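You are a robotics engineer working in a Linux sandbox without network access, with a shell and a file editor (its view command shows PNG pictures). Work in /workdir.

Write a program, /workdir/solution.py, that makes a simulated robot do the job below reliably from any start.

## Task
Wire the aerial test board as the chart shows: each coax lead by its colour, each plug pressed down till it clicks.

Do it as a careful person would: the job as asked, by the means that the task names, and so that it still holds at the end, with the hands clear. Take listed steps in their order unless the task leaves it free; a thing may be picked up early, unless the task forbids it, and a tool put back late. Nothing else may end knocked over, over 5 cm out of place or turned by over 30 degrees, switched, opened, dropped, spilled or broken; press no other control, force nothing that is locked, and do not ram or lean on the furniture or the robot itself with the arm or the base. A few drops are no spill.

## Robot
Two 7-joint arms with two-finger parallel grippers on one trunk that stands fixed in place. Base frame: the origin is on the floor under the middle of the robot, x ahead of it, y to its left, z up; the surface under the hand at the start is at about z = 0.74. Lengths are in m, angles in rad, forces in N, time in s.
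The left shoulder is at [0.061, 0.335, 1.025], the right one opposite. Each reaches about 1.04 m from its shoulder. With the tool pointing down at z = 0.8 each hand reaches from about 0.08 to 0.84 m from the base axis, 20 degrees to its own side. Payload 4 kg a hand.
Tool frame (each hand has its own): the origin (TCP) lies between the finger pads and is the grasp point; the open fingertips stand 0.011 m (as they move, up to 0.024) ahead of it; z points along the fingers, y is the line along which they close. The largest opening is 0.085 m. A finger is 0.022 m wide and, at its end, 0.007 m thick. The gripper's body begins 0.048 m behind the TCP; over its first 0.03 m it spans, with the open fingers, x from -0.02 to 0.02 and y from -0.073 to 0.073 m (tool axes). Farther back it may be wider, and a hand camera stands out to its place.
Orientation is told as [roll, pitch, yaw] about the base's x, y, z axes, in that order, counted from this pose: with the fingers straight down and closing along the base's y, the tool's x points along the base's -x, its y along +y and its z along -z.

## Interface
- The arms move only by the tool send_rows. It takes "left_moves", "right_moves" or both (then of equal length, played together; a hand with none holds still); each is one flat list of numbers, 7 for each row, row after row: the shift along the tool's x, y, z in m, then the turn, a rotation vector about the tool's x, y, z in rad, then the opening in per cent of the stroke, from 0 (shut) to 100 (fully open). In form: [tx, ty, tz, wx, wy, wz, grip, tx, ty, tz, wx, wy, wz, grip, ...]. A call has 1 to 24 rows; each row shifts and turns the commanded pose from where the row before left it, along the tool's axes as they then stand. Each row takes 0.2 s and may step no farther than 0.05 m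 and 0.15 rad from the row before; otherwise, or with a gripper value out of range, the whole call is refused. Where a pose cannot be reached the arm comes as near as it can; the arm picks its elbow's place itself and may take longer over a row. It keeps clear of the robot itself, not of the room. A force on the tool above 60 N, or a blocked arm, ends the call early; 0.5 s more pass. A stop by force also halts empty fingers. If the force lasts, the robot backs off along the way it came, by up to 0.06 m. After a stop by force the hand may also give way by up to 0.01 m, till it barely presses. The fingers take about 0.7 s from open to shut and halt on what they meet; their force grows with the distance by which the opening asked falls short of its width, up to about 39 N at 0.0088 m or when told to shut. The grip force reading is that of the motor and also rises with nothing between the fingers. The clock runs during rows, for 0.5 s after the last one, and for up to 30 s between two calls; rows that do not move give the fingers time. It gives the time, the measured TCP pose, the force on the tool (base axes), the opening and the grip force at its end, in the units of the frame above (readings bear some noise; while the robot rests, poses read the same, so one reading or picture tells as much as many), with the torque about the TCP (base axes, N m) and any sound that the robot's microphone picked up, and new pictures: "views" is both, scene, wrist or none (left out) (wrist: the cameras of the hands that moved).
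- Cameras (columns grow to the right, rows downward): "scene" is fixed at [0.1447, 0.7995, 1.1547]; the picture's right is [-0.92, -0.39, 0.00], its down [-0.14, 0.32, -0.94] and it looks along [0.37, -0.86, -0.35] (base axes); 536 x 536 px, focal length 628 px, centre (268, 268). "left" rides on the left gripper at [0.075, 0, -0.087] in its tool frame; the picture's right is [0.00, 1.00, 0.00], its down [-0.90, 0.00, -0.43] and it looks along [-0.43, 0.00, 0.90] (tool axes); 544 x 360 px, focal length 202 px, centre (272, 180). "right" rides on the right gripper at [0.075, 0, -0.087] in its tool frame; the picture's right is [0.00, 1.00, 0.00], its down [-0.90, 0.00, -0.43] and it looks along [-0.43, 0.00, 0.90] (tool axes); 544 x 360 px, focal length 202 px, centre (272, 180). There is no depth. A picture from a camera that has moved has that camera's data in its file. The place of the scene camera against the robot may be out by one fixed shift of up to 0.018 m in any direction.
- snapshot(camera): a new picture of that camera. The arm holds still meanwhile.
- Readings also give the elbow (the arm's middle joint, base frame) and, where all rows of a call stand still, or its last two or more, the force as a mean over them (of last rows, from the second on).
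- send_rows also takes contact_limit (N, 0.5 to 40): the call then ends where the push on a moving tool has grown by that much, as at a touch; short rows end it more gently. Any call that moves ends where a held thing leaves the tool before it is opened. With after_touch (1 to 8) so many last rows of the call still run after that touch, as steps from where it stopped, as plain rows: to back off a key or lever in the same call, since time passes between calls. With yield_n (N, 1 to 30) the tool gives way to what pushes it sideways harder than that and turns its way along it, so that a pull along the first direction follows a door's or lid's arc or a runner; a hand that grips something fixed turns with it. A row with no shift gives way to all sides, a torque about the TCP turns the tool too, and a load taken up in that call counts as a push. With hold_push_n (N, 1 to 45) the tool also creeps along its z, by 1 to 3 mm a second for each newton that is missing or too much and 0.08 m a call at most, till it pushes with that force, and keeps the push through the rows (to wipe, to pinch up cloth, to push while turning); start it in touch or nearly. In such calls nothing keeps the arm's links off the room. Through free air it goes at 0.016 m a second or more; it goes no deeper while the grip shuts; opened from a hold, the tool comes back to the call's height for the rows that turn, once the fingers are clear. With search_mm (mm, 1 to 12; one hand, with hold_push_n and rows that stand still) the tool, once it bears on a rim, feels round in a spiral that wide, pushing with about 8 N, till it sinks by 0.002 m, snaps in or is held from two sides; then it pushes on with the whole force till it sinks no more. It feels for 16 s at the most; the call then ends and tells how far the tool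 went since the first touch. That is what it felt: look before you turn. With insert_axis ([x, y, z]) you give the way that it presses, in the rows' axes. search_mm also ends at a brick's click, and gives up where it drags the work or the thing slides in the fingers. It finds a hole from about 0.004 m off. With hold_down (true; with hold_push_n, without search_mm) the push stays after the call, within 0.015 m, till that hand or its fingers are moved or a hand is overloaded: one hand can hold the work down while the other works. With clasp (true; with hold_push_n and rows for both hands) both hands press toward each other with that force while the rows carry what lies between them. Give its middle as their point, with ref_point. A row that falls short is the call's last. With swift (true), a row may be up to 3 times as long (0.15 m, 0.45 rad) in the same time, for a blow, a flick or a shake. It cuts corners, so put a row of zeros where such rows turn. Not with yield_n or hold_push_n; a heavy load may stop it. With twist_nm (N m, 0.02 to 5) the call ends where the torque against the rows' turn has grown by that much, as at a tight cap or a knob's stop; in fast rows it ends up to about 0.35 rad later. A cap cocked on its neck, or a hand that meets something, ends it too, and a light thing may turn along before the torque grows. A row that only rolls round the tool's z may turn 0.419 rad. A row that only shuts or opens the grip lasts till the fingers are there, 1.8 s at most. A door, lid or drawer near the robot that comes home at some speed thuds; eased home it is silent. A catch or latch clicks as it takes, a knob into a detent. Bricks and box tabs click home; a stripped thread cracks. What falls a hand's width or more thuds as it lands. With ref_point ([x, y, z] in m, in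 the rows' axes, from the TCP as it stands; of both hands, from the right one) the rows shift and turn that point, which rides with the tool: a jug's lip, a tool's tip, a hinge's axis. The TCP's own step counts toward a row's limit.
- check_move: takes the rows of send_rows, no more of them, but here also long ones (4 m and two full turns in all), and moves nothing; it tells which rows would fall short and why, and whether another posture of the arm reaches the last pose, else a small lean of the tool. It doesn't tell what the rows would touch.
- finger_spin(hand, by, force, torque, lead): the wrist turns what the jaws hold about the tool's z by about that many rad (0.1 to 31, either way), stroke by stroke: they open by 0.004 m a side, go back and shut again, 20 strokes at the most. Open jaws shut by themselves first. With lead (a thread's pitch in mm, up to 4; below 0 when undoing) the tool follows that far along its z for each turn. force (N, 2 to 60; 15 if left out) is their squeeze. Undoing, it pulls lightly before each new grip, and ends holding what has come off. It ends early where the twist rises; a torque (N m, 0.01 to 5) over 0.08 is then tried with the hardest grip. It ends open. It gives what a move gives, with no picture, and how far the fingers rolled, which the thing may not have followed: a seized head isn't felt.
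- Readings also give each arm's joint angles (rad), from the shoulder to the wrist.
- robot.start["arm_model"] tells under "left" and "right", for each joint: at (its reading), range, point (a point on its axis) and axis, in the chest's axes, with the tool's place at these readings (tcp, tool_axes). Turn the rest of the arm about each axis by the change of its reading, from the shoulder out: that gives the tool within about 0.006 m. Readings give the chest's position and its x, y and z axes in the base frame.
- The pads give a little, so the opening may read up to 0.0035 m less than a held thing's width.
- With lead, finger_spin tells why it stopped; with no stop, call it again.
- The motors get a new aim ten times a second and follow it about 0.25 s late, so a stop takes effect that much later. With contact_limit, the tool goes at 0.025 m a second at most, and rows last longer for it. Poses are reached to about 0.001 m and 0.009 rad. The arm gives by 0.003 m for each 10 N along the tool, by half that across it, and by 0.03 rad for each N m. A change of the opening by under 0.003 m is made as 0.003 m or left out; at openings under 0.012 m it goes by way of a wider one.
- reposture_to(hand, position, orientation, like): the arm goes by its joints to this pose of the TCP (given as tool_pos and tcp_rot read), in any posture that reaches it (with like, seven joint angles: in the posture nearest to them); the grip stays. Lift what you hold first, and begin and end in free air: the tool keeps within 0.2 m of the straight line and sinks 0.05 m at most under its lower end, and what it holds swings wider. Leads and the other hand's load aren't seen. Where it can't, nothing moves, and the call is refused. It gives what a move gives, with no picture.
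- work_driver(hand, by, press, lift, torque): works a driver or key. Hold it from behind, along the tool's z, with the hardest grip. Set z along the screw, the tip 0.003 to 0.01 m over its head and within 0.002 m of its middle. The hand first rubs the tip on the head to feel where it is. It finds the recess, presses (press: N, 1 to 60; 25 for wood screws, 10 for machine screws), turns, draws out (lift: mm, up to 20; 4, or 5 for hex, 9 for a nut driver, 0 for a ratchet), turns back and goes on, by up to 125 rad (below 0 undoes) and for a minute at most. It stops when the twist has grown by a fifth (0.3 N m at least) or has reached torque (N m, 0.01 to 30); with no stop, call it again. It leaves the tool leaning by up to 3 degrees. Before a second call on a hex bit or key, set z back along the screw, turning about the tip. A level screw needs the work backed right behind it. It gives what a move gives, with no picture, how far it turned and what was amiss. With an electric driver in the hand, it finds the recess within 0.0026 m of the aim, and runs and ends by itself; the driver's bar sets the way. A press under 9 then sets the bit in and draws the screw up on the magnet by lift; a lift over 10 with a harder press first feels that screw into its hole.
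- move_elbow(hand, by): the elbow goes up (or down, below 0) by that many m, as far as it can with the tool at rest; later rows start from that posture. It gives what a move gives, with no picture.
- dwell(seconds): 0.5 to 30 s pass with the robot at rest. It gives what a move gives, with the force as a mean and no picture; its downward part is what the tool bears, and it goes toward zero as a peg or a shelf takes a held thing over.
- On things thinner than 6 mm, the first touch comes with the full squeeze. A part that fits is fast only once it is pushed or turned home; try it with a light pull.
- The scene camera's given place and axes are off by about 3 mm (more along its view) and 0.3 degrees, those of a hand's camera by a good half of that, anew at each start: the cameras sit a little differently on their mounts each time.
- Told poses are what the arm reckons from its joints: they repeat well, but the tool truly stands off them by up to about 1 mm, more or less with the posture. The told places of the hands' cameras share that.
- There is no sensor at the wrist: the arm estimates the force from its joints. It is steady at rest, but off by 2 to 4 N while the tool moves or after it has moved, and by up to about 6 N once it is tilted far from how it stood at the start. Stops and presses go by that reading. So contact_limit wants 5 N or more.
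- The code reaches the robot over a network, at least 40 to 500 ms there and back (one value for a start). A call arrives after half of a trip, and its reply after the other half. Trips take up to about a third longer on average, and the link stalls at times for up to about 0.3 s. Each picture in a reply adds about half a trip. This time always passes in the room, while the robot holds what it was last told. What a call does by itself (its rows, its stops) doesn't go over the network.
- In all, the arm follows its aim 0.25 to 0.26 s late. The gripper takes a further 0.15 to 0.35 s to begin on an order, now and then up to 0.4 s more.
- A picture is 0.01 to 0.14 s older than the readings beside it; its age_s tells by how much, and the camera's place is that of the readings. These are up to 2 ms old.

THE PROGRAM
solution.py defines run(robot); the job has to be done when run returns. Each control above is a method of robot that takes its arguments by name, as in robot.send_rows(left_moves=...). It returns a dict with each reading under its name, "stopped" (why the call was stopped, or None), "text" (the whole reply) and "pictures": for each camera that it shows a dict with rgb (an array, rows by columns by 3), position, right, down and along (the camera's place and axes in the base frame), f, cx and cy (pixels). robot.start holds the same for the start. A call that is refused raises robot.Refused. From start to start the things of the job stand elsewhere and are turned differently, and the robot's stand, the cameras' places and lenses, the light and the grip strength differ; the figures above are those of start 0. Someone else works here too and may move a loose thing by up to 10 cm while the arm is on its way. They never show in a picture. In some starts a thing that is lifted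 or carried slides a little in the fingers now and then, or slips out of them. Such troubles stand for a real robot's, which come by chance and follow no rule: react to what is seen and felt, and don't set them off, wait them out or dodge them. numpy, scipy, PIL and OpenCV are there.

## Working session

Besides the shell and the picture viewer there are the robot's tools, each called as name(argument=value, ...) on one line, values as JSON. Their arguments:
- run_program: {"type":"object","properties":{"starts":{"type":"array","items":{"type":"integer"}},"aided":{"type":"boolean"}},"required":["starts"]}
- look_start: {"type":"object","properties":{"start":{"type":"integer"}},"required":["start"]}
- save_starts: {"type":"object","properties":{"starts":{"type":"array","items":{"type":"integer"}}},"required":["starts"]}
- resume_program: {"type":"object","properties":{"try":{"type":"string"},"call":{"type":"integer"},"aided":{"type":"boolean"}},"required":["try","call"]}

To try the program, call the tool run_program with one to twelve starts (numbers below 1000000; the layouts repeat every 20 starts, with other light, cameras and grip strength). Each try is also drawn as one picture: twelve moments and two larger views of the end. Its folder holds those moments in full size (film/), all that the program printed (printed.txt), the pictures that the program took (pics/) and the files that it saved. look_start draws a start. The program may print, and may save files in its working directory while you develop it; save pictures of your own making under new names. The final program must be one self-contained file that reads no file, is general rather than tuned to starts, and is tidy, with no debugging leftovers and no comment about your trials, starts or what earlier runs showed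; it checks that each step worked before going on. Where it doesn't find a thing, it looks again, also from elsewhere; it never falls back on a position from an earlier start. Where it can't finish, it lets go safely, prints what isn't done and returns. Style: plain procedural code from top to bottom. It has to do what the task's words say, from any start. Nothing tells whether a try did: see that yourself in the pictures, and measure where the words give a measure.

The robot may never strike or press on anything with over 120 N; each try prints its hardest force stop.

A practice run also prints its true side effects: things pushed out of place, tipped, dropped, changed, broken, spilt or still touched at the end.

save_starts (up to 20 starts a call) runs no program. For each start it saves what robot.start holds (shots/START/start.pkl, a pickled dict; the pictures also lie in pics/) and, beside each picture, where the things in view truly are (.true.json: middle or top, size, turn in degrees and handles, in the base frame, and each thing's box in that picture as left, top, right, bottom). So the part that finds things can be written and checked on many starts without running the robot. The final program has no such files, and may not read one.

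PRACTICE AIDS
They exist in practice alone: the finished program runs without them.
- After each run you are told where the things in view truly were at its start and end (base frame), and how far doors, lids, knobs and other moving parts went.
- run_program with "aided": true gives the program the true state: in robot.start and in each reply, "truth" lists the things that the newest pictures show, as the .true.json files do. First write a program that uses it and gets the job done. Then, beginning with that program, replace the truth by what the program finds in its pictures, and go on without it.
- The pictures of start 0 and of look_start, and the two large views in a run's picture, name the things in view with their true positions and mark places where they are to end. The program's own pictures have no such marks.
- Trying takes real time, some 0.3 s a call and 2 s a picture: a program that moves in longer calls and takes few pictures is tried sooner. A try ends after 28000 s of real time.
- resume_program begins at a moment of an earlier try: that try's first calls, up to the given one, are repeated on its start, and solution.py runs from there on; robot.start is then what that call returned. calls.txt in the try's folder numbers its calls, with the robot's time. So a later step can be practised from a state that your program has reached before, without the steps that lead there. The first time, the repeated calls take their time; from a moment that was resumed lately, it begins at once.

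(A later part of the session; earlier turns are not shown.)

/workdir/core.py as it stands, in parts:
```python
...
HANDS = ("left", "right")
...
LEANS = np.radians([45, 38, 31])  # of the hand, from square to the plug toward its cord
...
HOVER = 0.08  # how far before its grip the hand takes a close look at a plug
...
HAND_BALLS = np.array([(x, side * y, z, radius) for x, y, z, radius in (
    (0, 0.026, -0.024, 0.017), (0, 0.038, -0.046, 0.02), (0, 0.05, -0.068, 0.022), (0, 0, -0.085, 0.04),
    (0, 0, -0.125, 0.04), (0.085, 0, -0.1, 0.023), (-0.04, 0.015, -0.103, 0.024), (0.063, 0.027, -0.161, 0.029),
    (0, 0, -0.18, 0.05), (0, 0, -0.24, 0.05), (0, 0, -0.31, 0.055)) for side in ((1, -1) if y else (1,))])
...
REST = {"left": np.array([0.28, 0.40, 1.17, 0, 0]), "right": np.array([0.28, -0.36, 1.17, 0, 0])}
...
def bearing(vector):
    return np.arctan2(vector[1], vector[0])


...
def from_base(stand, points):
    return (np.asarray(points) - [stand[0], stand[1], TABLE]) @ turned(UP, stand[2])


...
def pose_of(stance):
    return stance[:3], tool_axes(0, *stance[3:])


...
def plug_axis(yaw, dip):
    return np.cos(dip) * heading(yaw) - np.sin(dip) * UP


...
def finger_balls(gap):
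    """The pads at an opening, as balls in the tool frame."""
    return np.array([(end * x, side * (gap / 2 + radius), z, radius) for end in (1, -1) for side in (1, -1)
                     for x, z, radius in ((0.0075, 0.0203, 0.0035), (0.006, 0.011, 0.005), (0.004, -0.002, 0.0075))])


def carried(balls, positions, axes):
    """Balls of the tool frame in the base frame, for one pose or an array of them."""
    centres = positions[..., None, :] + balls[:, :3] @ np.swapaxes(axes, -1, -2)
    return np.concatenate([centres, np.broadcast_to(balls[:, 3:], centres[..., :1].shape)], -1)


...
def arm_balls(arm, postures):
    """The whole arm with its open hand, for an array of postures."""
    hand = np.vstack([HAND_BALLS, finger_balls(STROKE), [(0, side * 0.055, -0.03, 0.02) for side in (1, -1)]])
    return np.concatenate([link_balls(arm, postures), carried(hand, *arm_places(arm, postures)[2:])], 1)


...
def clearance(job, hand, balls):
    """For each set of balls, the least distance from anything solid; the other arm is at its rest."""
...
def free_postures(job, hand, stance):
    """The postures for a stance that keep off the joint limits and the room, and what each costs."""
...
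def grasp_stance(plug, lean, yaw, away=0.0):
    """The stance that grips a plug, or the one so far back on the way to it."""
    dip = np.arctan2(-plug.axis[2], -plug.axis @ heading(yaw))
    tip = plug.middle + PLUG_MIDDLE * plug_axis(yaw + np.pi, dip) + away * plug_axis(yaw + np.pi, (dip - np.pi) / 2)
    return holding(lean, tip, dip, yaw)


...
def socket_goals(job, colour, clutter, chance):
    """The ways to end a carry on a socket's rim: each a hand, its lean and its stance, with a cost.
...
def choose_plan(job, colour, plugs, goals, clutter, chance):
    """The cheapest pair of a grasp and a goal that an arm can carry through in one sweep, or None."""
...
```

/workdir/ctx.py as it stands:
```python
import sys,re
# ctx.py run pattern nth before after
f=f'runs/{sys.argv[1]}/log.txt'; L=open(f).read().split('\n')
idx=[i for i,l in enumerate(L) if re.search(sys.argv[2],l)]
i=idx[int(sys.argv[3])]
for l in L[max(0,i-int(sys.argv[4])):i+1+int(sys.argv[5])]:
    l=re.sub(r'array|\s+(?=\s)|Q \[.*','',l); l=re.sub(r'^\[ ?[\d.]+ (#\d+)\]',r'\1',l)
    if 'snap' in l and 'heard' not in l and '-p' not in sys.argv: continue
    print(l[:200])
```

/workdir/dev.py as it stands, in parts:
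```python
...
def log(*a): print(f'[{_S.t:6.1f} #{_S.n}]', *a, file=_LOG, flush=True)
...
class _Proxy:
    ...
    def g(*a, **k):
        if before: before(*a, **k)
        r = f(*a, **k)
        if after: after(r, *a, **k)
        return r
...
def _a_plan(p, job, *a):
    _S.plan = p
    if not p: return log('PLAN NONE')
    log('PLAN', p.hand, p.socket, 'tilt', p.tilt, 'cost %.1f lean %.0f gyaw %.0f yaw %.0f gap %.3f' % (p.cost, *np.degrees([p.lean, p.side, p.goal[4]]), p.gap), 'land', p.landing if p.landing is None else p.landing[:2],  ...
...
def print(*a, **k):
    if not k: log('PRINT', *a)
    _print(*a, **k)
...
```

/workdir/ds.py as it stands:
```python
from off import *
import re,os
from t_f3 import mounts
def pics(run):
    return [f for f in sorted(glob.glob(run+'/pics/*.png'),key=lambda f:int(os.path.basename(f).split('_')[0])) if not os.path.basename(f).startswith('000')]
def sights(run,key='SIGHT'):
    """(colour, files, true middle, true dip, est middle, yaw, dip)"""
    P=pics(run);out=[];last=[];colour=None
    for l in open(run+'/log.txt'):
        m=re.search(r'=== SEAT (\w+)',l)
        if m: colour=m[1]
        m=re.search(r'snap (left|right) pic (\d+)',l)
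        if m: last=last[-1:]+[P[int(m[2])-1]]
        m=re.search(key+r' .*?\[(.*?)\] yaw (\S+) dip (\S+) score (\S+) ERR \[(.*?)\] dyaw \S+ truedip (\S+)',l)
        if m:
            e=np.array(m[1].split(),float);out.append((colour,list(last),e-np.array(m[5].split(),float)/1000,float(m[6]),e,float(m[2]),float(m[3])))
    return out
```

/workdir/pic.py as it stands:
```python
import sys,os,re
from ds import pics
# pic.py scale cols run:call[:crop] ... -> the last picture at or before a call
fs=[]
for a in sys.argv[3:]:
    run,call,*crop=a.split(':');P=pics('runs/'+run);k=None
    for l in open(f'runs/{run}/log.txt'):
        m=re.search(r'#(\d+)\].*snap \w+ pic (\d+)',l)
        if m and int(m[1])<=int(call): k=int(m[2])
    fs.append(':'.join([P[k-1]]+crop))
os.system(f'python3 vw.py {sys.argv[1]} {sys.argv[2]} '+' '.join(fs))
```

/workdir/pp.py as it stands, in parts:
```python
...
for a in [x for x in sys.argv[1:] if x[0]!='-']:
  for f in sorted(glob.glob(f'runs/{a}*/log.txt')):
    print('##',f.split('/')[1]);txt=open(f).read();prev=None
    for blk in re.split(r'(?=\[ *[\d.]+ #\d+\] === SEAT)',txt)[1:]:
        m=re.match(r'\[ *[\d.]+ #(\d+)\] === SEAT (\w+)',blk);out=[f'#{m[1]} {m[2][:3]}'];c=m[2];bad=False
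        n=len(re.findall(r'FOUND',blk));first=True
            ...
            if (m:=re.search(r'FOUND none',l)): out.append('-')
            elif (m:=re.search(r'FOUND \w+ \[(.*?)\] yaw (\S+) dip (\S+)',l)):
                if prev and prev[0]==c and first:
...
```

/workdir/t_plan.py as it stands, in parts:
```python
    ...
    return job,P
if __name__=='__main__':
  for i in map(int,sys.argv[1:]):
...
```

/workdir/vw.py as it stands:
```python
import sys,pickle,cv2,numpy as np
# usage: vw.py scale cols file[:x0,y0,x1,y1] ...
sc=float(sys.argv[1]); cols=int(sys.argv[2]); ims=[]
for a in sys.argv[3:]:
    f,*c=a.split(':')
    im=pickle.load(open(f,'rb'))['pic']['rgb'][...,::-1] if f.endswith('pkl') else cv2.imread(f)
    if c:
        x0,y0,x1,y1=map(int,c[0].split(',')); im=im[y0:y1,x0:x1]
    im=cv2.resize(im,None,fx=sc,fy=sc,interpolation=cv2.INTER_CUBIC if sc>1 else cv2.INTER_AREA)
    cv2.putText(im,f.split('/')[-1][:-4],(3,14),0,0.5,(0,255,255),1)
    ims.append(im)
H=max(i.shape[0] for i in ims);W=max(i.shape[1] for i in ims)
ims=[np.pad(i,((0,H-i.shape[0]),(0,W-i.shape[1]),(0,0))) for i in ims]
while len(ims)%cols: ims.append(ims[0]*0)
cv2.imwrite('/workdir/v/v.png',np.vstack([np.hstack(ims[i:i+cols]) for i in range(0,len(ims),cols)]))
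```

run_program(starts=[0,1,2,4,6,8], aided=true)

```text
start 0: the program ran to its end; ended at 998 s after 466 calls; force stops 0; side effects: none; picture: runs/023_start0/film.png
truly, at the start (base frame, m): yellow coax lead middle [0.466, 0.191, 0.743]; yellow coax plug middle [0.365, 0.203, 0.747], turned -84.0 degrees; yellow coax plug middle [0.369, 0.16, 0.747], turned -84.0 degrees; green coax lead middle [0.573, 0.23, 0.743]; green coax plug middle [0.478, 0.194, 0.747], turned -57.0 degrees; green coax plug middle [0.502, 0.157, 0.747], turned -57.0 degrees; red coax lead middle [0.609, 0.338, 0.743]; red coax plug middle [0.527, 0.399, 0.747], turned -114.0 degrees; red coax plug middle [0.51, 0.358, 0.747], turned -114.0 degrees; blue coax lead middle [0.525, -0.473, 0.743]; blue coax plug middle [0.427, -0.446, 0.747], turned -93.0 degrees; blue coax plug middle [0.425, -0.49, 0.747], turned -93.0 degrees; purple coax lead middle [0.454, -0.272, 0.75]; purple coax plug middle [0.354, -0.245, 0.747], turned -65.0 degrees; purple coax plug middle [0.372, -0.285, 0.747], turned -65.0 degrees; wiring chart middle [0.78, -0.071, 0.873], turned -91.0 degrees
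truly, at the end (base frame, m): yellow coax lead middle [0.543, -0.028, 0.87]; yellow coax plug middle [0.471, -0.04, 0.79], turned -107.0 degrees; yellow coax plug middle [0.6, 0.045, 0.812], turned -96.0 degrees; green coax lead middle [0.49, -0.014, 0.87]; green coax plug middle [0.471, -0.086, 0.79], turned -123.0 degrees; green coax plug middle [0.47, 0.064, 0.798], turned -75.0 degrees; red coax lead middle [0.5, -0.064, 0.866]; red coax plug middle [0.47, -0.143, 0.794], turned -120.0 degrees; red coax plug middle [0.47, 0.018, 0.798], turned -95.0 degrees; blue coax lead middle [0.541, -0.162, 0.882]; blue coax plug middle [0.47, -0.189, 0.794], turned -133.0 degrees; blue coax plug middle [0.6, -0.093, 0.812], turned -165.0 degrees; purple coax lead middle [0.533, -0.193, 0.875]; purple coax plug middle [0.47, -0.235, 0.794], turned -133.0 degrees; purple coax plug middle [0.6, -0.143, 0.812], turned -151.0 degrees
purple lead: the plug was not gripped cleanly
done: all leads are wired as the chart shows, and every plug has clicked

start 1: the program ran to its end; ended at 756 s after 412 calls; force stops 0; side effects: none; picture: runs/023_start1/film.png
truly, at the start (base frame, m): yellow coax lead middle [0.454, 0.316, 0.743]; yellow coax plug middle [0.354, 0.335, 0.747], turned -89.0 degrees; yellow coax plug middle [0.355, 0.292, 0.747], turned -89.0 degrees; green coax lead middle [0.516, 0.19, 0.743]; green coax plug middle [0.44, 0.253, 0.747], turned -124.0 degrees; green coax plug middle [0.415, 0.217, 0.747], turned -124.0 degrees; red coax lead middle [0.479, 0.444, 0.743]; red coax plug middle [0.377, 0.444, 0.747], turned -77.0 degrees; red coax plug middle [0.386, 0.401, 0.747], turned -77.0 degrees; blue coax lead middle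 [0.387, -0.272, 0.743]; blue coax plug middle [0.289, -0.243, 0.747], turned -95.0 degrees; blue coax plug middle [0.286, -0.286, 0.747], turned -95.0 degrees; purple coax lead middle [0.516, -0.265, 0.743]; purple coax plug middle [0.415, -0.28, 0.747], turned -68.0 degrees; purple coax plug middle [0.432, -0.32, 0.747], turned -70.0 degrees; wiring chart middle [0.736, -0.088, 0.873], turned -94.0 degrees
truly, at the end (base frame, m): yellow coax lead middle [0.486, 0.038, 0.889]; yellow coax plug middle [0.42, 0.01, 0.79], turned -91.0 degrees; yellow coax plug middle [0.549, 0.093, 0.818], turned -94.0 degrees; green coax lead middle [0.515, 0.189, 0.743]; green coax plug middle [0.438, 0.252, 0.748], turned -126.0 degrees; green coax plug middle [0.415, 0.216, 0.747], turned -124.0 degrees; red coax lead middle [0.488, 0.123, 0.813]; red coax plug middle [0.429, 0.224, 0.752], turned -148.0 degrees; red coax plug middle [0.42, 0.068, 0.798], turned -67.0 degrees; blue coax lead middle [0.503, -0.114, 0.869]; blue coax plug middle [0.42, -0.139, 0.794], turned -122.0 degrees; blue coax plug middle [0.551, -0.043, 0.812], turned 147.0 degrees; purple coax lead middle [0.491, -0.156, 0.892]; purple coax plug middle [0.55, -0.093, 0.812], turned -180.0 degrees; purple coax plug middle [0.421, -0.184, 0.795], turned 169.0 degrees; wiring chart middle [0.736, -0.088, 0.873], turned -94.0 degrees
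yellow lead: no loose plug was found
red lead: the plug was not gripped cleanly
red lead: the plug was not gripped cleanly
red lead: the plug was not gripped cleanly

start 2: the program ran to its end; ended at 794 s after 370 calls; force stops 0; side effects: none; picture: runs/023_start2/film.png
truly, at the start (base frame, m): yellow coax lead middle [0.408, 0.193, 0.743]; yellow coax plug middle [0.308, 0.212, 0.747], turned -88.0 degrees; yellow coax plug middle [0.309, 0.168, 0.747], turned -88.0 degrees; green coax lead middle [0.609, 0.228, 0.743]; green coax plug middle [0.523, 0.264, 0.747], turned -91.0 degrees; green coax plug middle [0.523, 0.22, 0.747], turned -91.0 degrees; red coax lead middle [0.453, 0.438, 0.743]; red coax plug middle [0.351, 0.444, 0.747], turned -80.0 degrees; red coax plug middle [0.359, 0.4, 0.747], turned -80.0 degrees; blue coax lead middle [0.511, -0.38, 0.743]; blue coax plug middle [0.409, -0.385, 0.747], turned -74.0 degrees; blue coax plug middle [0.421, -0.428, 0.747], turned -74.0 degrees; purple coax lead middle [0.445, -0.296, 0.743]; purple coax plug middle [0.355, -0.251, 0.747], turned -104.0 degrees; purple coax plug middle [0.344, -0.293, 0.747], turned -104.0 degrees; wiring chart middle [0.765, 0.059, 0.873], turned -84.0 degrees
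truly, at the end (base frame, m): yellow coax lead middle [0.497, 0.025, 0.869]; yellow coax plug middle [0.55, 0.095, 0.812], turned -61.0 degrees; yellow coax plug middle [0.42, 0.01, 0.79], turned 27.0 degrees; green coax lead middle [0.358, 0.09, 0.839]; green coax plug middle [0.42, 0.114, 0.798], turned 135.0 degrees; green coax plug middle [0.373, 0.153, 0.76], turned 173.0 degrees; red coax lead middle [0.455, -0.007, 0.856]; red coax plug middle [0.421, -0.093, 0.794], turned -130.0 degrees; red coax plug middle [0.42, 0.068, 0.798], turned -76.0 degrees; blue coax lead middle [0.501, -0.115, 0.869]; blue coax plug middle [0.42, -0.139, 0.794], turned -133.0 degrees; blue coax plug middle [0.55, -0.043, 0.812], turned -172.0 degrees; purple coax lead middle [0.485, -0.157, 0.89]; purple coax plug middle [0.55, -0.093, 0.812], turned -122.0 degrees; purple coax plug middle [0.42, -0.185, 0.794], turned 167.0 degrees; wiring chart middle [0.765, 0.059, 0.873], turned -84.0 degrees
purple lead: the plug no longer lies where it was seen
blue lead: the right arm refused a move
green lead: the left arm refused a move
green lead: the left arm refused a move

start 4: the program ran to its end; ended at 396 s after 163 calls; force stops 0; side effects: none; picture: runs/023_start4/film.png
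truly, at the start (base frame, m): yellow coax lead middle [0.531, 0.175, 0.743]; yellow coax plug middle [0.443, 0.226, 0.747], turned -108.0 degrees; yellow coax plug middle [0.43, 0.185, 0.747], turned -108.0 degrees; green coax lead middle [0.385, 0.144, 0.743]; green coax plug middle [0.282, 0.131, 0.747], turned -62.0 degrees; green coax plug middle [0.302, 0.092, 0.747], turned -62.0 degrees; red coax lead middle [0.353, 0.309, 0.743]; red coax plug middle [0.251, 0.317, 0.747], turned -82.0 degrees; red coax plug middle [0.257, 0.273, 0.747], turned -82.0 degrees; blue coax lead middle [0.545, -0.465, 0.745]; blue coax plug middle [0.451, -0.494, 0.747], turned -61.0 degrees; blue coax plug middle [0.458, -0.52, 0.747], turned -68.0 degrees; purple coax lead middle [0.545, -0.405, 0.745]; purple coax plug middle [0.445, -0.371, 0.747], turned -99.0 degrees; purple coax plug middle [0.448, -0.413, 0.747], turned -101.0 degrees; wiring chart middle [0.748, -0.142, 0.873], turned -96.0 degrees
truly, at the end (base frame, m): yellow coax lead middle [0.531, 0.175, 0.743]; yellow coax plug middle [0.443, 0.226, 0.747], turned -108.0 degrees; yellow coax plug middle [0.43, 0.185, 0.747], turned -108.0 degrees; green coax lead middle [0.385, 0.144, 0.743]; green coax plug middle [0.282, 0.131, 0.747], turned -62.0 degrees; green coax plug middle [0.302, 0.092, 0.747], turned -62.0 degrees; red coax lead middle [0.353, 0.309, 0.743]; red coax plug middle [0.251, 0.317, 0.747], turned -82.0 degrees; red coax plug middle [0.257, 0.273, 0.747], turned -82.0 degrees; blue coax lead middle [0.491, -0.45, 0.745]; blue coax plug middle [0.434, -0.529, 0.748], turned 137.0 degrees; blue coax plug middle [0.458, -0.54, 0.749], turned 169.0 degrees; purple coax lead middle [0.309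, -0.31, 0.79]; purple coax plug middle [0.382, -0.398, 0.748], turned 49.0 degrees; purple coax plug middle [0.37, -0.285, 0.794], turned 62.0 degrees

start 6: the program ran to its end; ended at 537 s after 287 calls; force stops 0; side effects: none; picture: runs/023_start6/film.png
truly, at the start (base frame, m): yellow coax lead middle [0.352, 0.382, 0.75]; yellow coax plug middle [0.263, 0.35, 0.747], turned -70.0 degrees; yellow coax plug middle [0.278, 0.309, 0.747], turned -70.0 degrees; green coax lead middle [0.446, 0.291, 0.743]; green coax plug middle [0.373, 0.357, 0.747], turned -127.0 degrees; green coax plug middle [0.346, 0.322, 0.747], turned -127.0 degrees; red coax lead middle [0.36, 0.401, 0.743]; blue coax lead middle [0.483, -0.317, 0.743]; blue coax plug middle [0.386, -0.289, 0.747], turned -93.0 degrees; blue coax plug middle [0.38, -0.332, 0.747], turned -94.0 degrees; purple coax lead middle [0.568, -0.228, 0.743]; purple coax plug middle [0.475, -0.184, 0.747], turned -104.0 degrees; purple coax plug middle [0.468, -0.225, 0.747], turned -104.0 degrees; wiring chart middle [0.685, 0.183, 0.873], turned -82.0 degrees
truly, at the end (base frame, m): yellow coax lead middle [0.551, 0.24, 0.848]; yellow coax plug middle [0.501, 0.196, 0.812], turned -69.0 degrees; yellow coax plug middle [0.496, 0.257, 0.755], turned -24.0 degrees; green coax lead middle [0.447, 0.291, 0.743]; green coax plug middle [0.375, 0.357, 0.748], turned -126.0 degrees; green coax plug middle [0.348, 0.323, 0.748], turned -130.0 degrees; red coax lead middle [0.361, 0.401, 0.743]; red coax plug middle [0.268, 0.444, 0.747], turned -102.0 degrees; red coax plug middle [0.259, 0.401, 0.748], turned -102.0 degrees; blue coax lead middle [0.445, -0.01, 0.874]; blue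 coax plug middle [0.37, -0.039, 0.794], turned -116.0 degrees; blue coax plug middle [0.5, 0.057, 0.812], turned -118.0 degrees; purple coax lead middle [0.418, -0.007, 0.861]; purple coax plug middle [0.37, -0.085, 0.794], turned -134.0 degrees; purple coax plug middle [0.5, 0.007, 0.812], turned 67.0 degrees; wiring chart middle [0.685, 0.183, 0.873], turned -82.0 degrees
blue lead: the right arm was stopped: stopped (right hand): the held thing left the tool; the commanded pose is now the measured one

start 8: the program ran to its end; ended at 1036 s after 474 calls; force stops 0; side effects: none; picture: runs/023_start8/film.png
truly, at the start (base frame, m): yellow coax lead middle [0.467, 0.393, 0.743]; yellow coax plug middle [0.366, 0.386, 0.747], turned -74.0 degrees; yellow coax plug middle [0.378, 0.344, 0.747], turned -74.0 degrees; green coax lead middle [0.348, 0.231, 0.743]; green coax plug middle [0.246, 0.237, 0.747], turned -80.0 degrees; green coax plug middle [0.253, 0.194, 0.747], turned -80.0 degrees; red coax lead middle [0.518, 0.466, 0.743]; red coax plug middle [0.423, 0.503, 0.747], turned -98.0 degrees; red coax plug middle [0.416, 0.459, 0.747], turned -98.0 degrees; blue coax lead middle [0.351, -0.277, 0.743]; blue coax plug middle [0.254, -0.247, 0.747], turned -95.0 degrees; blue coax plug middle [0.25, -0.291, 0.747], turned -95.0 degrees; purple coax lead middle [0.444, -0.289, 0.744]; purple coax plug middle [0.355, -0.241, 0.747], turned -104.0 degrees; purple coax plug middle [0.342, -0.285, 0.748], turned -106.0 degrees; wiring chart middle [0.743, 0.142, 0.873], turned -92.0 degrees
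truly, at the end (base frame, m): yellow coax lead middle [0.431, 0.11, 0.888]; yellow coax plug middle [0.37, 0.06, 0.79], turned -107.0 degrees; yellow coax plug middle [0.5, 0.145, 0.812], turned -66.0 degrees; green coax lead middle [0.297, 0.089, 0.756]; green coax plug middle [0.366, 0.156, 0.792], turned 152.0 degrees; green coax plug middle [0.296, 0.2, 0.748], turned 169.0 degrees; red coax lead middle [0.382, 0.031, 0.883]; red coax plug middle [0.37, 0.118, 0.798], turned 134.0 degrees; red coax plug middle [0.37, -0.042, 0.794], turned -74.0 degrees; blue coax lead middle [0.448, -0.062, 0.869]; blue coax plug middle [0.37, -0.089, 0.794], turned -121.0 degrees; blue coax plug middle [0.5, 0.007, 0.812], turned -168.0 degrees; purple coax lead middle [0.444, -0.122, 0.879]; purple coax plug middle [0.5, -0.042, 0.812], turned 107.0 degrees; purple coax plug middle [0.37, -0.135, 0.794], turned 166.0 degrees; wiring chart middle [0.743, 0.142, 0.873], turned -92.0 degrees
green lead: the plug slipped out of the fingers
green lead: the plug was not gripped cleanly
green lead: the plug was not gripped cleanly
```

```bash
cd /workdir; python3 pp.py 023
```

```text
## 023_start0
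#21 pur R splOUT2 c3.6 38/25>-45 land-114 nat-21 OK-2
#51 pur [r0.15 b+4 t-17 d16] R metB c2.9 45/49>-60- !plug was not gripped cleanly
#75 pur R metB c3.0 45/49>-60- s5.0 F OK-2
#106 blu R splOUT1 c4.5 38/-3>-45 land-108 nat-27 OK-2
#140 blu [r0.14 b+5 t-36 d46] R metA c3.8 45/36>-60- OK-2
#174 yel - - L srcOUT c1.2 45/6>-0 land84 nat+6 F OK-3
#226 yel [r0.11 b-25 t+42 d26] L earIN c7.3 38/-54>15+ OK-0
#262 red L ampOUT c4.1 38/-24>-0 land90 nat+0 F OK-2
#295 red [r0.19 b-10 t+36 d28] L splIN c7.4 38/-54>0+ OK-1
#329 gre L ampIN c3.5 31/75>15 land102 nat+3 OK-0
#360 gre [r0.11 b-24 t+43 d25] L earOUT c7.2 38/-35>0+ F R UNCL
#424 gre REPRESS earth block OUT R CHECKED 10 {} !done: all leads are wired as the
## 023_start1
#21 pur R splOUT2 c4.7 45/19>-105 land-48 nat+33 OK-2
#52 pur [r0.14 b-4 t+51 d16] R metB c2.9 38/-177>-60+ OK0
#85 blu R splOUT1 c5.5 38/-5>-30 land-90 nat-30 OK-2
#118 blu [r0.16 b-2 t-14 d48] R metA c4.4 45/76>-60- F OK-4
#157 yel - - - - - - - - - !no loose plug was found
#214 yel - L srcOUT c3.4 45/-2>15 land78 nat+27 F R OK26 pop#273 CHECKED 5 {}
#288 yel [r0.12 b-2 t+56 d16] L earIN c7.4 38/-46>45+ OK0
#322 red L ampOUT c4.3 45/8>15 land108 nat-3 F OK-2
#358 red [r0.16 b-21 t+25 d16] L splIN c7.2 38/-47>-0+ !plug was not gripped cleanly
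#378 red L splIN c7.1 38/-46>0+ !plug was not gripped cleanly
#395 red L splIN c7.3 38/-45>-15+ !plug was not gripped cleanly
## 023_start2
#21 pur R splOUT2 c2.7 45/-14>-105 land-36 nat+21 OK-2
#52 pur [r0.13 b-10 t+44 d17] R metB c2.5 38/-172>-225+ !plug no longer lies where it was
#65 pur R metB c3.7 38/75>120+ OK-0
#97 blu R splOUT1 c4.7 38/15>-45 land-108 nat-27 REF !right arm refused a move
#103 blu [r0.29 b+18 t-57 d-0] R splOUT1 c4.7 38/16>-45 land-108 nat-27 OK-2
#139 blu [r0.16 b+3 t-25 d49] R metA c5.3 45/47>-45- OK-1
#172 yel L srcOUT c1.2 45/2>30 land120 nat+0 OK-0
#209 yel [r0.13 b-34 t+5 d18] L earIN c6.3 45/-55>15+ OK-4
#243 red L ampOUT c3.0 45/10>15 land102 nat+3 OK-1
#275 red [r0.13 b-24 t+29 d16] L splIN c7.7 38/-49>-0+ OK-1
#310 gre L ampIN c5.7 31/-0>-135 land108 nat+27 OK-1
#345 gre [r0.06 b+31 t-39 d47] L earOUT c5.4 38/-111>0+ REF !left arm refused a move
#356 gre L earOUT c5.7 31/-111>15+ REF !left arm refused a move
## 023_start4
#20 pur - R splOUT2 c4.9 38/-12>135 land-108 nat-27 F R OK30
#67 pur [r0.12 b-36 t+20 d17] NONE AGAIN R splOUT2 c2.9 45/-105>-105 land-108 nat-27 pop#82 OK-0
#98 pur [r0.13 b-1 t+45 d-0] NONE AGAIN R splOUT2 c3.3 45/-105>-90 land-108 nat-12 pop#111 OK-1
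#128 pur [r0.14 b-10 t+36 d-0] NONE AGAIN R splOUT2 c3.2 45/-105>-105 land-102 nat-18 pop#141 OK-1
#157 pur [r0.11 b+18 t+64 d-0] NONE
## 023_start6
#22 pur R splOUT2 c1.7 38/-14>-45 land-108 nat-27 OK-0
#53 pur [r0.13 b+14 t-44 d24] R metB c2.7 45/28>135+ F OK-1
#87 blu R splOUT1 c4.8 45/-4>-30 land-108 nat-12 OK-0
#121 blu [r0.12 b+16 t-38 d26] R metA c4.8 38/34>-60- left the tool#139 !right arm was stopped: stopped (
#143 blu NONE AGAIN R splOUT1 c6.4 45/-60>-60 land-102 nat-18 pop#156 OK-1
#171 blu [r0.13 b+18 t-39 d17] R metA c5.7 38/39>-60- OK-0
#203 yel - L srcOUT c2.8 45/20>30 land96 nat+24 OK-1
#240 yel [r0.07 b-40 t+47 d39] NONE AGAIN L srcOUT c3.5 45/45>45 land132 nat-12 pop#259 OK-0
#275 yel - [r0.06 b-38 t+35 d25] NONE
## 023_start8
#22 pur R splOUT2 c5.7 45/-16>-105 land-42 nat+27 F OK-2
#54 pur [r0.15 b-4 t+44 d17] L metB c1.7 45/-178>-135+ OK-0
#88 blu R splOUT1 c4.4 45/-5>-30 land-108 nat-12 OK-1
#121 blu [r0.15 b+7 t-35 d41] L metA c4.0 45/37>-60- F R UNCL
#188 blu REPRESS meter A R
#205 yel - L srcOUT c1.3 45/16>30 land96 nat+24 F OK-4
#249 yel [r0.10 b-27 t+59 d65] R earIN c5.1 45/0>0+ F R OK30
#294 red L ampOUT c8.4 45/-8>-135 land102 nat+33 OK-0
#327 red [r0.14 b+15 t-25 d26] R splIN c7.8 45/-103>-15+ F R OK30
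#371 gre L ampIN c5.3 38/7>-135 land108 nat+27 OK-0
#408 gre [r0.09 b+42 t-27 d16] NONE AGAIN L ampIN c5.5 45/-135>-135 land108 nat+27 left the tool#429 !plug slipped out of the fingers
#433 gre [r0.01 b+133 t-47 d9] NONE L None c2.3 -4/-119>-0 !plug was not gripped cleanly
#454 gre NONE L None c2.3 -4/-118>0 !plug was not gripped cleanly
```

```bash
cd /workdir; python3 ctx.py 023_start0 'not gripped' 0 16 0; python3 ctx.py 023_start1 'not gripped' 0 14 0;  python3 ctx.py 023_start1 'not gripped' 1 14 0
```

```text
#61 repo r [0.4943, -0.3329, 1.1748] [-66. 42. 118.] F [1.8, 1.8, -0.6] gap 0.0852 G 0.0 
#62 repo r [0.5015, -0.3414, 0.9678] [-23. 8. 100.] F [0.8, 1.4, 0.1] gap 0.0852 G 0.2 
#63 repo r [0.4181, -0.3812, 0.8516] [-0. 29. 49.] F [0.8, 2.9, 1.0] gap 0.0852 G 0.0 
#64 send r [0.3869, -0.3551, 0.8518] [-0. 29. 49.] F [-0.2, 1.5, -1.4] gap 0.0852 G 0.0 
#66 send r [0.4473, -0.4075, 0.8517] [ 0. 29. 49.] F [-1.8, 2.8, 0.0] gap 0.0852 G 0.1 
#67 SIGHT [ 0.4181 -0.3803 0.7511] yaw -130 dip 16 score 0.89 ERR [-0.9 -1.3 -0.9] dyaw 28 truedip 18
#68 send r [0.4171, -0.3813, 0.8422] [-0. 29. 50.] F [1.6, 1.1, 0.2] gap 0.0315 G 0.0 
#69 send r [0.4216, -0.3763, 0.7926] [-0. 29. 50.] F [0.4, 2.5, 0.3] gap 0.0315 G 0.0 
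#70 send r [0.4232, -0.3738, 0.7725] [-0. 29. 50.] F [1.5, 1.8, 1.5] gap 0.0315 G 0.0 
#71 send r [0.423, -0.3738, 0.7726] [-0. 29. 50.] F [1.4, 1.9, 1.4] gap 0.0 G 31.7 
#72 send r [0.423, -0.3738, 0.7727] [-0. 29. 50.] F [1.4, 1.7, 1.5] gap 0.0321 G 0.1 
#73 send r [0.4367, -0.3569, 0.8127] [-0. 29. 50.] F [-1.0, 1.6, -1.1] gap 0.0321 G 0.1 
#74 send r [0.4497, -0.3428, 0.9074] [-0. 29. 50.] F [-0.3, 2.4, 0.2] gap 0.0321 G 0.1 
#75 send r [0.4495, -0.3429, 0.907] [-0. 29. 50.] F [-0.3, 2.2, 0.3] gap 0.0849 G 0.0 
#75 PRINT purple lead: the plug was not gripped cleanly
#366 repo l [0.4262, 0.1766, 0.9658] [ 7. -3. -20.] F [-0.2, -2.1, -1.1] gap 0.0847 G 0.1 
#367 repo l [0.4247, 0.2281, 0.8528] [ -0. 22. -47.] F [-0.4, -2.0, 1.0] gap 0.0847 G 0.1 
#368 send l [0.4542, 0.2557, 0.853] [ -0. 23. -47.] F [-2.0, -1.2, -0.4] gap 0.0847 G 0.0 
#370 send l [0.395, 0.2003, 0.8529] [ 0. 23. -47.] F [1.4, -1.5, 0.2] gap 0.0847 G 0.0 
#371 SIGHT [0.4288 0.2249 0.7515] yaw 134 dip 17 score 0.89 ERR [-0.2 0.9 -0.5] dyaw 12 truedip 18
#372 send l [0.4251, 0.2293, 0.8422] [ 0. 21. -46.] F [-1.3, -0.9, -0.3] gap 0.0231 G 0.0 
#373 send l [0.4299, 0.2231, 0.7927] [ 0. 21. -46.] F [-0.4, -0.7, 0.2] gap 0.0231 G 0.0 
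#374 send l [0.4311, 0.2218, 0.781] [ -0. 21. -46.] F [-0.9, -0.7, 1.5] gap 0.0231 G 0.2 stopped in row 1 (left hand): the force on the tool changed by as much as was asked; the commanded pose now lie
#375 send l [0.4311, 0.2219, 0.7811] [ -0. 21. -46.] F [-1.0, -0.7, 1.1] gap 0.0231 G 0.0 
#376 send l [0.4423, 0.2106, 0.8228] [ 0. 21. -46.] F [-1.0, -1.7, -0.8] gap 0.0231 G 0.1 
#377 send l [0.4525, 0.2001, 0.9207] [ 0. 21. -46.] F [-1.5, -1.5, -1.4] gap 0.0231 G 0.1 
#378 send l [0.4525, 0.2, 0.9203] [ 0. 21. -46.] F [-1.6, -1.5, -1.2] gap 0.0851 G 0.0 
#378 PRINT red lead: the plug was not gripped cleanly
#383 repo l [0.526, 0.4123, 0.9131] [19. 6. 3.] F [-1.0, -1.2, -1.3] gap 0.0851 G 0.1 
#384 repo l [0.4253, 0.228, 0.8524] [ -0. 22. -46.] F [0.1, -1.3, -0.7] gap 0.0851 G 0.1 
#385 send l [0.4544, 0.2564, 0.8517] [ -0. 22. -46.] F [-2.1, -2.2, 0.0] gap 0.0851 G 0.1 
#387 send l [0.3968, 0.2003, 0.8519] [ 0. 22. -46.] F [0.5, -0.8, -0.9] gap 0.0851 G 0.1 
#388 SIGHT [0.4286 0.2248 0.7512] yaw 135 dip 16 score 0.89 ERR [-0.4 0.8 -0.8] dyaw 13 truedip 18
#389 send l [0.425, 0.2281, 0.8425] [ 0. 22. -45.] F [-0.9, -0.9, -0.8] gap 0.0231 G 0.0 
#390 send l [0.4301, 0.2225, 0.7927] [ 0. 22. -45.] F [-1.1, -1.2, 0.3] gap 0.0231 G 0.1 
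#391 send l [0.4311, 0.2215, 0.7807] [ -0. 22. -45.] F [-0.6, -1.2, 1.5] gap 0.0234 G 0.3 stopped in row 1 (left hand): the force on the tool changed by as much as was asked; the commanded pose now li
#392 send l [0.4311, 0.2215, 0.7807] [ 0. 22. -45.] F [-0.6, -1.3, 1.1] gap 0.0234 G 0.2 
#393 send l [0.443, 0.2101, 0.8224] [ 0. 22. -45.] F [0.2, -1.2, -1.0] gap 0.0231 G 0.1 
#394 send l [0.4538, 0.1992, 0.9196] [ 0. 22. -45.] F [-1.1, -0.8, -1.4] gap 0.0231 G 0.1 
#395 send l [0.4538, 0.1992, 0.9193] [ 0. 22. -45.] F [-1.1, -0.9, -1.3] gap 0.0851 G 0.0 
#395 PRINT red lead: the plug was not gripped cleanly
```

```bash
cd /workdir; python3 ctx.py 023_start0 'ROCK_' 0 12 28 | cut -c1-150
```

```text
#387 SLIDE -0.5
#387 INHAND off [ 0.1 -0. -0.9] dip 87 want 90
#387 OTHER [0.471 0.064 0.798] rel [ 0.0194 0.1509 -0.0305] yaw -165.0 dip 88
#388 send l [0.4513, -0.0869, 0.815] [ -0. -52. 0.] F [-3.9, -1.9, 0.4] gap 0.0147 G 38.4 
#389 send l [0.4511, -0.0858, 0.8104] [ -0. -52. 0.] F [-3.2, 0.5, 0.7] gap 0.0147 G 38.8 stopped in row 6 (left hand): the force on the tool changed 
#389 FEEL_ {'hold_push_n': 9, 'search_mm': 3}
#390 send l [0.4545, -0.0861, 0.8054] [ -0. -52. 0.] F [-3.7, -0.3, -2.0] gap 0.0147 G 39.1 the left tool went since the first touch: [0.0033, 0.0002,
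#391 send l [0.4541, -0.0861, 0.8039] [ 0. -53. 1.] F [-2.2, -0.2, 1.1] gap 0.0147 G 38.4 stopped in row 13 (left hand): the force on the tool changed
#392 shift green [ 0.4707 -0.0863 0.795 ] [0.0025 0.798 ]
#392 HEIGHT 0.0024999999999999857 true [([0.0013, 0.0003, 0.004 ])]
#393 send l [0.454, -0.086, 0.8039] [ 0. -52. 0.] F [-3.3, -1.0, 1.3] gap 0.0237 G 0.1 
#393 ROCK_ earth block OUT
#394 repo l [0.4587, -0.0861, 0.8368] [ 0. -52. -0.] F [-2.8, -0.4, -0.6] gap 0.0237 G 0.1 
#395 send l [0.4582, -0.0864, 0.8377] [ 0. -52. -0.] F [-4.5, 0.0, 1.2] gap 0.0051 G 36.1 
#396 send l [0.4603, -0.0888, 0.8366] [ -1. -54. 1.] F [-5.4, 2.0, 24.3] gap 0.0048 G 36.0 
#397 send l [0.4592, -0.0889, 0.8353] [ -1. -54. 1.] F [-3.9, 0.2, 22.6] gap 0.0045 G 36.0 
#398 send l [0.4578, -0.0894, 0.835] [ -1. -54. 1.] F [-2.3, -1.2, 23.5] gap 0.0045 G 35.9 
#399 send l [0.4552, -0.0899, 0.8345] [ -1. -54. 1.] F [-4.6, -2.3, 21.4] gap 0.0045 G 35.2 
#400 send l [0.456, -0.09, 0.8341] [ -1. -54. 1.] F [-5.9, -2.1, 23.9] gap 0.0045 G 35.0 
#401 send l [0.4572, -0.09, 0.8341] [ -1. -54. 1.] F [-8.9, -0.4, 25.5] gap 0.0045 G 35.9 
#402 send l [0.4579, -0.0898, 0.834] [ -1. -54. 1.] F [-10.6, 0.5, 24.4] gap 0.0045 G 35.8 
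#403 send l [0.4589, -0.0898, 0.8338] [ -1. -53. 1.] F [-12.0, 2.2, 24.2] gap 0.0045 G 35.5 
#404 send l [0.4599, -0.0892, 0.8336] [ -1. -53. 1.] F [-13.9, 2.5, 23.2] gap 0.0048 G 36.5 
#405 send l [0.461, -0.0892, 0.8335] [ -1. -53. 0.] F [-15.8, 3.9, 25.0] gap 0.0048 G 35.5 
#406 send l [0.462, -0.0878, 0.8332] [ -1. -53. 1.] F [-11.6, 3.2, 24.2] gap 0.0048 G 35.8 
#407 send l [0.462, -0.0874, 0.8332] [ -1. -54. 1.] F [-8.3, 1.4, 23.9] gap 0.0048 G 35.7 
#408 send l [0.4617, -0.0874, 0.8333] [ -1. -54. 1.] F [-6.9, 1.2, 23.4] gap 0.0048 G 35.9 
#409 send l [0.4614, -0.0872, 0.8335] [ -1. -54. 1.] F [-4.8, -0.9, 25.3] gap 0.0048 G 35.5 
#410 send l [0.4606, -0.0872, 0.8335] [ -1. -54. 1.] F [-3.1, -1.4, 23.7] gap 0.0048 G 35.7 
#411 send l [0.4586, -0.0866, 0.8327] [ -1. -54. 1.] F [-2.4, -1.7, 22.6] gap 0.0045 G 35.8 
#412 send l [0.4562, -0.0874, 0.8323] [ -1. -54. 1.] F [-0.6, -0.6, 23.8] gap 0.0045 G 35.7 
#413 send l [0.4557, -0.0887, 0.832] [ -1. -54. 1.] F [-1.3, 0.2, 22.8] gap 0.0045 G 35.7 
#414 send l [0.4554, -0.0908, 0.8314] [ -1. -54. 1.] F [-4.1, 1.8, 23.1] gap 0.0045 G 35.6 
#415 send l [0.4562, -0.0909, 0.8313] [ -1. -54. 1.] F [-5.3, 2.1, 23.5] gap 0.0045 G 35.4 
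#416 send l [0.457, -0.0907, 0.8313] [ -1. -54. 1.] F [-6.9, 2.2, 24.7] gap 0.0045 G 35.8 
#417 send l [0.4575, -0.0908, 0.8313] [ -1. -54. 1.] F [-10.0, 3.5, 24.1] gap 0.0045 G 35.8 
#418 send l [0.458, -0.0909, 0.8314] [ -1. -53. 1.] F [-11.8, 4.6, 24.8] gap 0.0045 G 36.0 
#419 send l [0.4585, -0.091, 0.8314] [ -1. -53. 1.] F [-14.7, 4.2, 24.5] gap 0.0045 G 35.5 
#420 send l [0.459, -0.091, 0.8311] [ -0. -53. 0.] F [-16.7, 5.1, 24.8] gap 0.0045 G 35.7 
#420 PRESSED off [ 7.5 -4.7 30.1] UNCLICKED
```

```bash
cd /workdir; python3 pic.py 1 3 023_start0:65 023_start0:67 023_start0:89 023_start0:91 023_start1:369 023_start1:371; grep -E "FOUND|SIGHT|INHAND" runs/023_start0/log.txt | sed -n 5,12p | cut -c1-170
```

```text
[  94.1 #44] INHAND off [ 0.1 -0.2 -1.5] dip 90 want 90
[ 123.4 #58] FOUND purple [ 0.419  -0.3796  0.751 ] yaw -131 dip 16 score 0.89 ERR [ 0.  -0.6 -1. ] dyaw 27 truedip 18
[ 146.3 #67] SIGHT [ 0.4181 -0.3803  0.7511] yaw -130 dip 16 score 0.89 ERR [-0.9 -1.3 -0.9] dyaw 28 truedip 18
[ 169.2 #80] FOUND purple [ 0.386  -0.3786  0.752 ] yaw -131 dip 18 score 0.89 ERR [-0.  -0.6  0. ] dyaw 16 truedip 18
[ 177.5 #85] SIGHT [ 0.3854 -0.3788  0.7509] yaw -131 dip 15 score 0.89 ERR [-0.6 -0.8 -1.1] dyaw 16 truedip 18
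[ 187.4 #91] INHAND off [2.4 0.6 3.7] dip 6 want 15
[ 202.8 #98] INHAND off [ 3.  -0.1  3.9] dip 79 want 90
[ 247.4 #111] FOUND blue [ 0.4252 -0.4901  0.7475] yaw 177 dip -0 score 0.90 ERR [ 0.2 -0.1  0.5] dyaw -0 truedip 0
```

View /workdir/v/v.png

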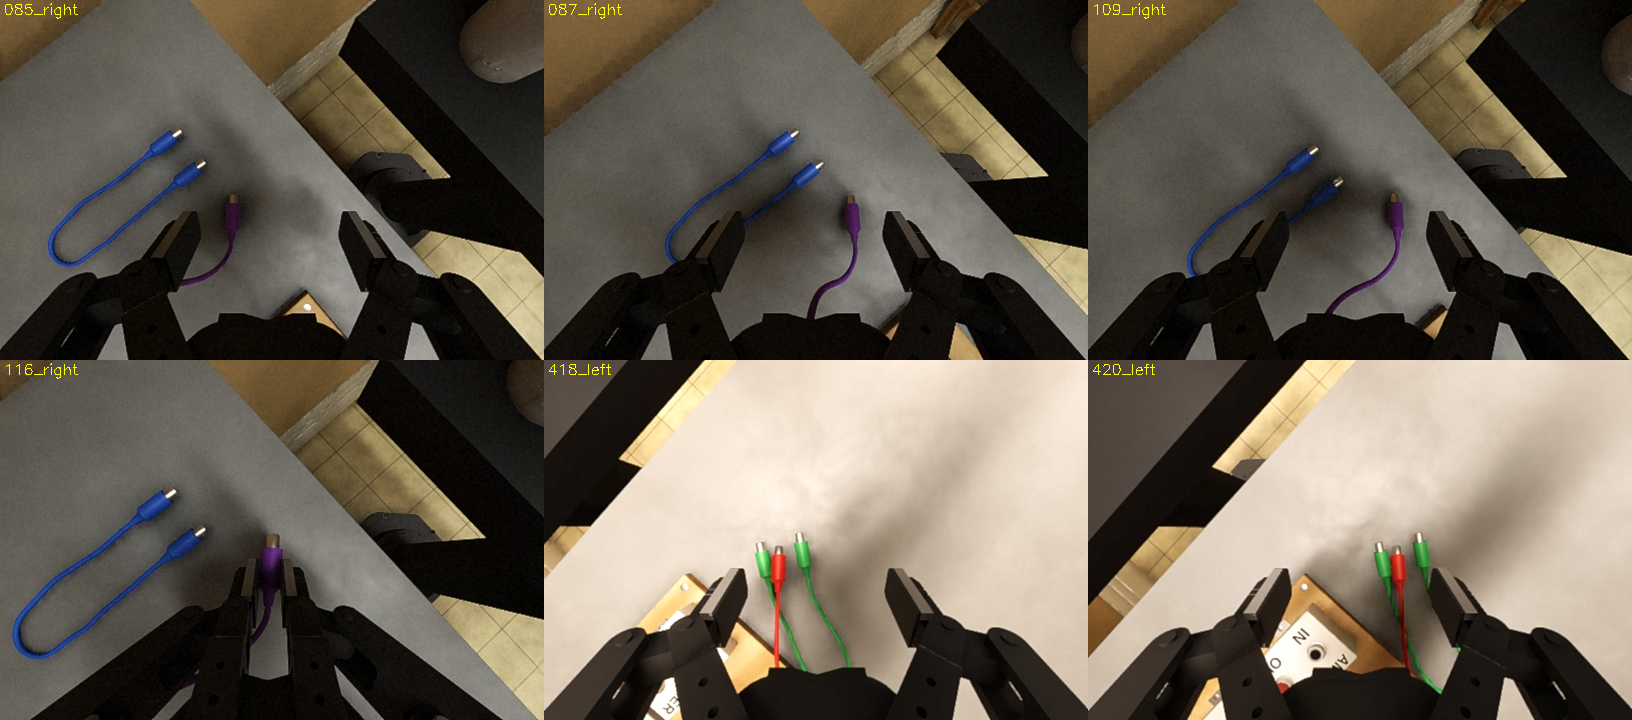

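```bash
cd /workdir; cat > t_none.py <<'E'
from core import *
import core,pickle,re,glob,sys,collections
np.set_printoptions(precision=3,suppress=True,linewidth=170)
def cases(runs,pat='PLAN NONE'):
  for a in runs:
    for f in sorted(glob.glob(f'runs/{a}*/log.txt')):
      for blk in re.split(r'(?=\[ *[\d.]+ #\d+\] === SEAT)',open(f).read())[1:]:
        m=re.match(r'\[ *[\d.]+ #(\d+)\] === SEAT (\w+)',blk)
        if pat not in blk: continue
        F=re.findall(r'FOUND \w+ \[(.*?)\] yaw (\S+) dip (\S+)',blk.split('PLAN')[0])
        if not F: continue
        st,_=pickle.load(open(f.replace('log.txt',f'state_{m[1]}.pkl'),'rb'));job=SimpleNamespace(**st)
        if len(job.seated&set(job.wiring[m[2]]))!=1: continue
        p=F[-1];plug=SimpleNamespace(middle=np.array(p[0].split(),float),axis=plug_axis(*np.radians([float(p[1]),float(p[2])])),score=.9,socket=None)
        job.idle={h:arm_balls(job.arms[h],min(zip(*free_postures(job,h,REST[h])),key=lambda x:x[1])[0][None])[0] if 0 else job.idle[h] for h in HANDS}
        yield f.split('/')[1]+'#'+m[1],job,m[2],plug
if __name__=='__main__':
  for tag,job,c,plug in cases(sys.argv[1:]):
    CL={c:np.array([plug.middle-x*plug.axis for x in np.arange(-.02,.1,.005)])}
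    goals=socket_goals(job,c,CL,lambda:0)
    print(tag,c[:3],'uv',from_base(job.board,plug.middle),'xy',plug.middle[:2].round(2),'gyaw %.0f dip %.0f'%tuple(np.degrees([bearing(-plug.axis),-np.arcsin(plug.axis[2])])),'goals',dict(collections.Counter(g['hand'][0] for g in goals)),end=' ')
    why=collections.Counter()
    for h in HANDS:
      for L in LEANS:
        for away in (0,HOVER):
          s=grasp_stance(plug,L,bearing(-plug.axis),away);b,f=carried(HAND_BALLS,*pose_of(s)),carried(finger_balls(.03),*pose_of(s))
          w='body' if clearance(job,h,b)<.003 else 'fing' if clearance(job,h,f)<.0003 else 'arm' if not len(free_postures(job,h,s)[1]) else 'ok'
          if w!='ok': break
        why[h[0]+':'+w]+=1
    p=choose_plan(job,c,[plug],goals,CL,lambda:0)
    print(dict(why),p and (p.hand[0],round(p.cost,1),np.degrees([p.lean,p.goal[4]]).round(),p.sense))
E
python3 t_none.py 017 023
```

```text
017_start0#52 pur uv [ 0.147 -0.187  0.012] xy [ 0.62 -0.27] gyaw 72 dip 19 goals {'l': 24, 'r': 34} {'l:body': 3, 'r:body': 3} None
017_start0#318 blu uv [ 0.106 -0.22   0.008] xy [ 0.58 -0.31] gyaw 117 dip -0 goals {'l': 20, 'r': 22} {'l:body': 3, 'r:body': 3} None
017_start4#55 pur uv [ 0.138 -0.191  0.017] xy [ 0.51 -0.33] gyaw 29 dip 32 goals {'l': 19, 'r': 26} {'l:body': 3, 'r:body': 3} None
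017_start4#157 blu uv [ 0.148 -0.195  0.009] xy [ 0.52 -0.33] gyaw -171 dip 8 goals {'l': 24, 'r': 14} {'l:body': 3, 'r:body': 3} None
017_start4#190 blu uv [ 0.077 -0.258  0.008] xy [ 0.45 -0.39] gyaw 158 dip -0 goals {'l': 24, 'r': 23} {'l:ok': 1, 'l:body': 2, 'r:arm': 3} None
017_start8#287 red uv [ 0.034 -0.198  0.013] xy [ 0.4  -0.18] gyaw 54 dip 22 goals {'l': 17, 'r': 13} {'l:fing': 3, 'r:fing': 3} None
017_start8#319 red uv [-0.004 -0.195  0.015] xy [ 0.37 -0.18] gyaw 31 dip 26 goals {'l': 17, 'r': 13} {'l:fing': 3, 'r:fing': 3} None
017_start8#455 gre uv [-0.067  0.188  0.012] xy [0.3 0.2] gyaw -108 dip 14 goals {'l': 7, 'r': 13} {'l:fing': 3, 'r:fing': 3} None
023_start4#67 pur uv [-0.096 -0.219  0.012] xy [ 0.27 -0.35] gyaw 92 dip 17 goals {'l': 24, 'r': 30} {'l:ok': 2, 'l:body': 1, 'r:arm': 3} None
023_start4#98 pur uv [-0.043 -0.272  0.008] xy [ 0.33 -0.41] gyaw 117 dip -0 goals {'l': 24, 'r': 30} {'l:ok': 3, 'r:arm': 3} None
023_start4#128 pur uv [-0.067 -0.276  0.008] xy [ 0.3  -0.41] gyaw 108 dip -0 goals {'l': 24, 'r': 30} {'l:ok': 3, 'r:arm': 3} None
023_start4#157 pur uv [ 0.012 -0.262  0.008] xy [ 0.38 -0.4 ] gyaw 142 dip -0 goals {'l': 24, 'r': 30} {'l:ok': 2, 'l:body': 1, 'r:arm': 3} None
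023_start6#143 blu uv [-0.032 -0.193  0.014] xy [ 0.34 -0.13] gyaw 7 dip 24 goals {'l': 12, 'r': 15} {'l:body': 2, 'l:fing': 1, 'r:body': 2, 'r:fing': 1} None
023_start6#240 yel uv [0.173 0.191 0.022] xy [0.54 0.26] gyaw 148 dip -34 goals {'l': 18, 'r': 16} {'l:body': 2, 'l:arm': 1, 'r:body': 2, 'r:arm': 1} None
023_start6#275 yel uv [0.126 0.192 0.014] xy [0.5  0.26] gyaw -13 dip 25 goals {'l': 18, 'r': 16} {'l:body': 3, 'r:body': 3} None
023_start8#408 gre uv [-0.075  0.193  0.012] xy [0.29 0.21] gyaw -99 dip 19 goals {'l': 4, 'r': 5} {'l:fing': 3, 'r:fing': 3} None
```

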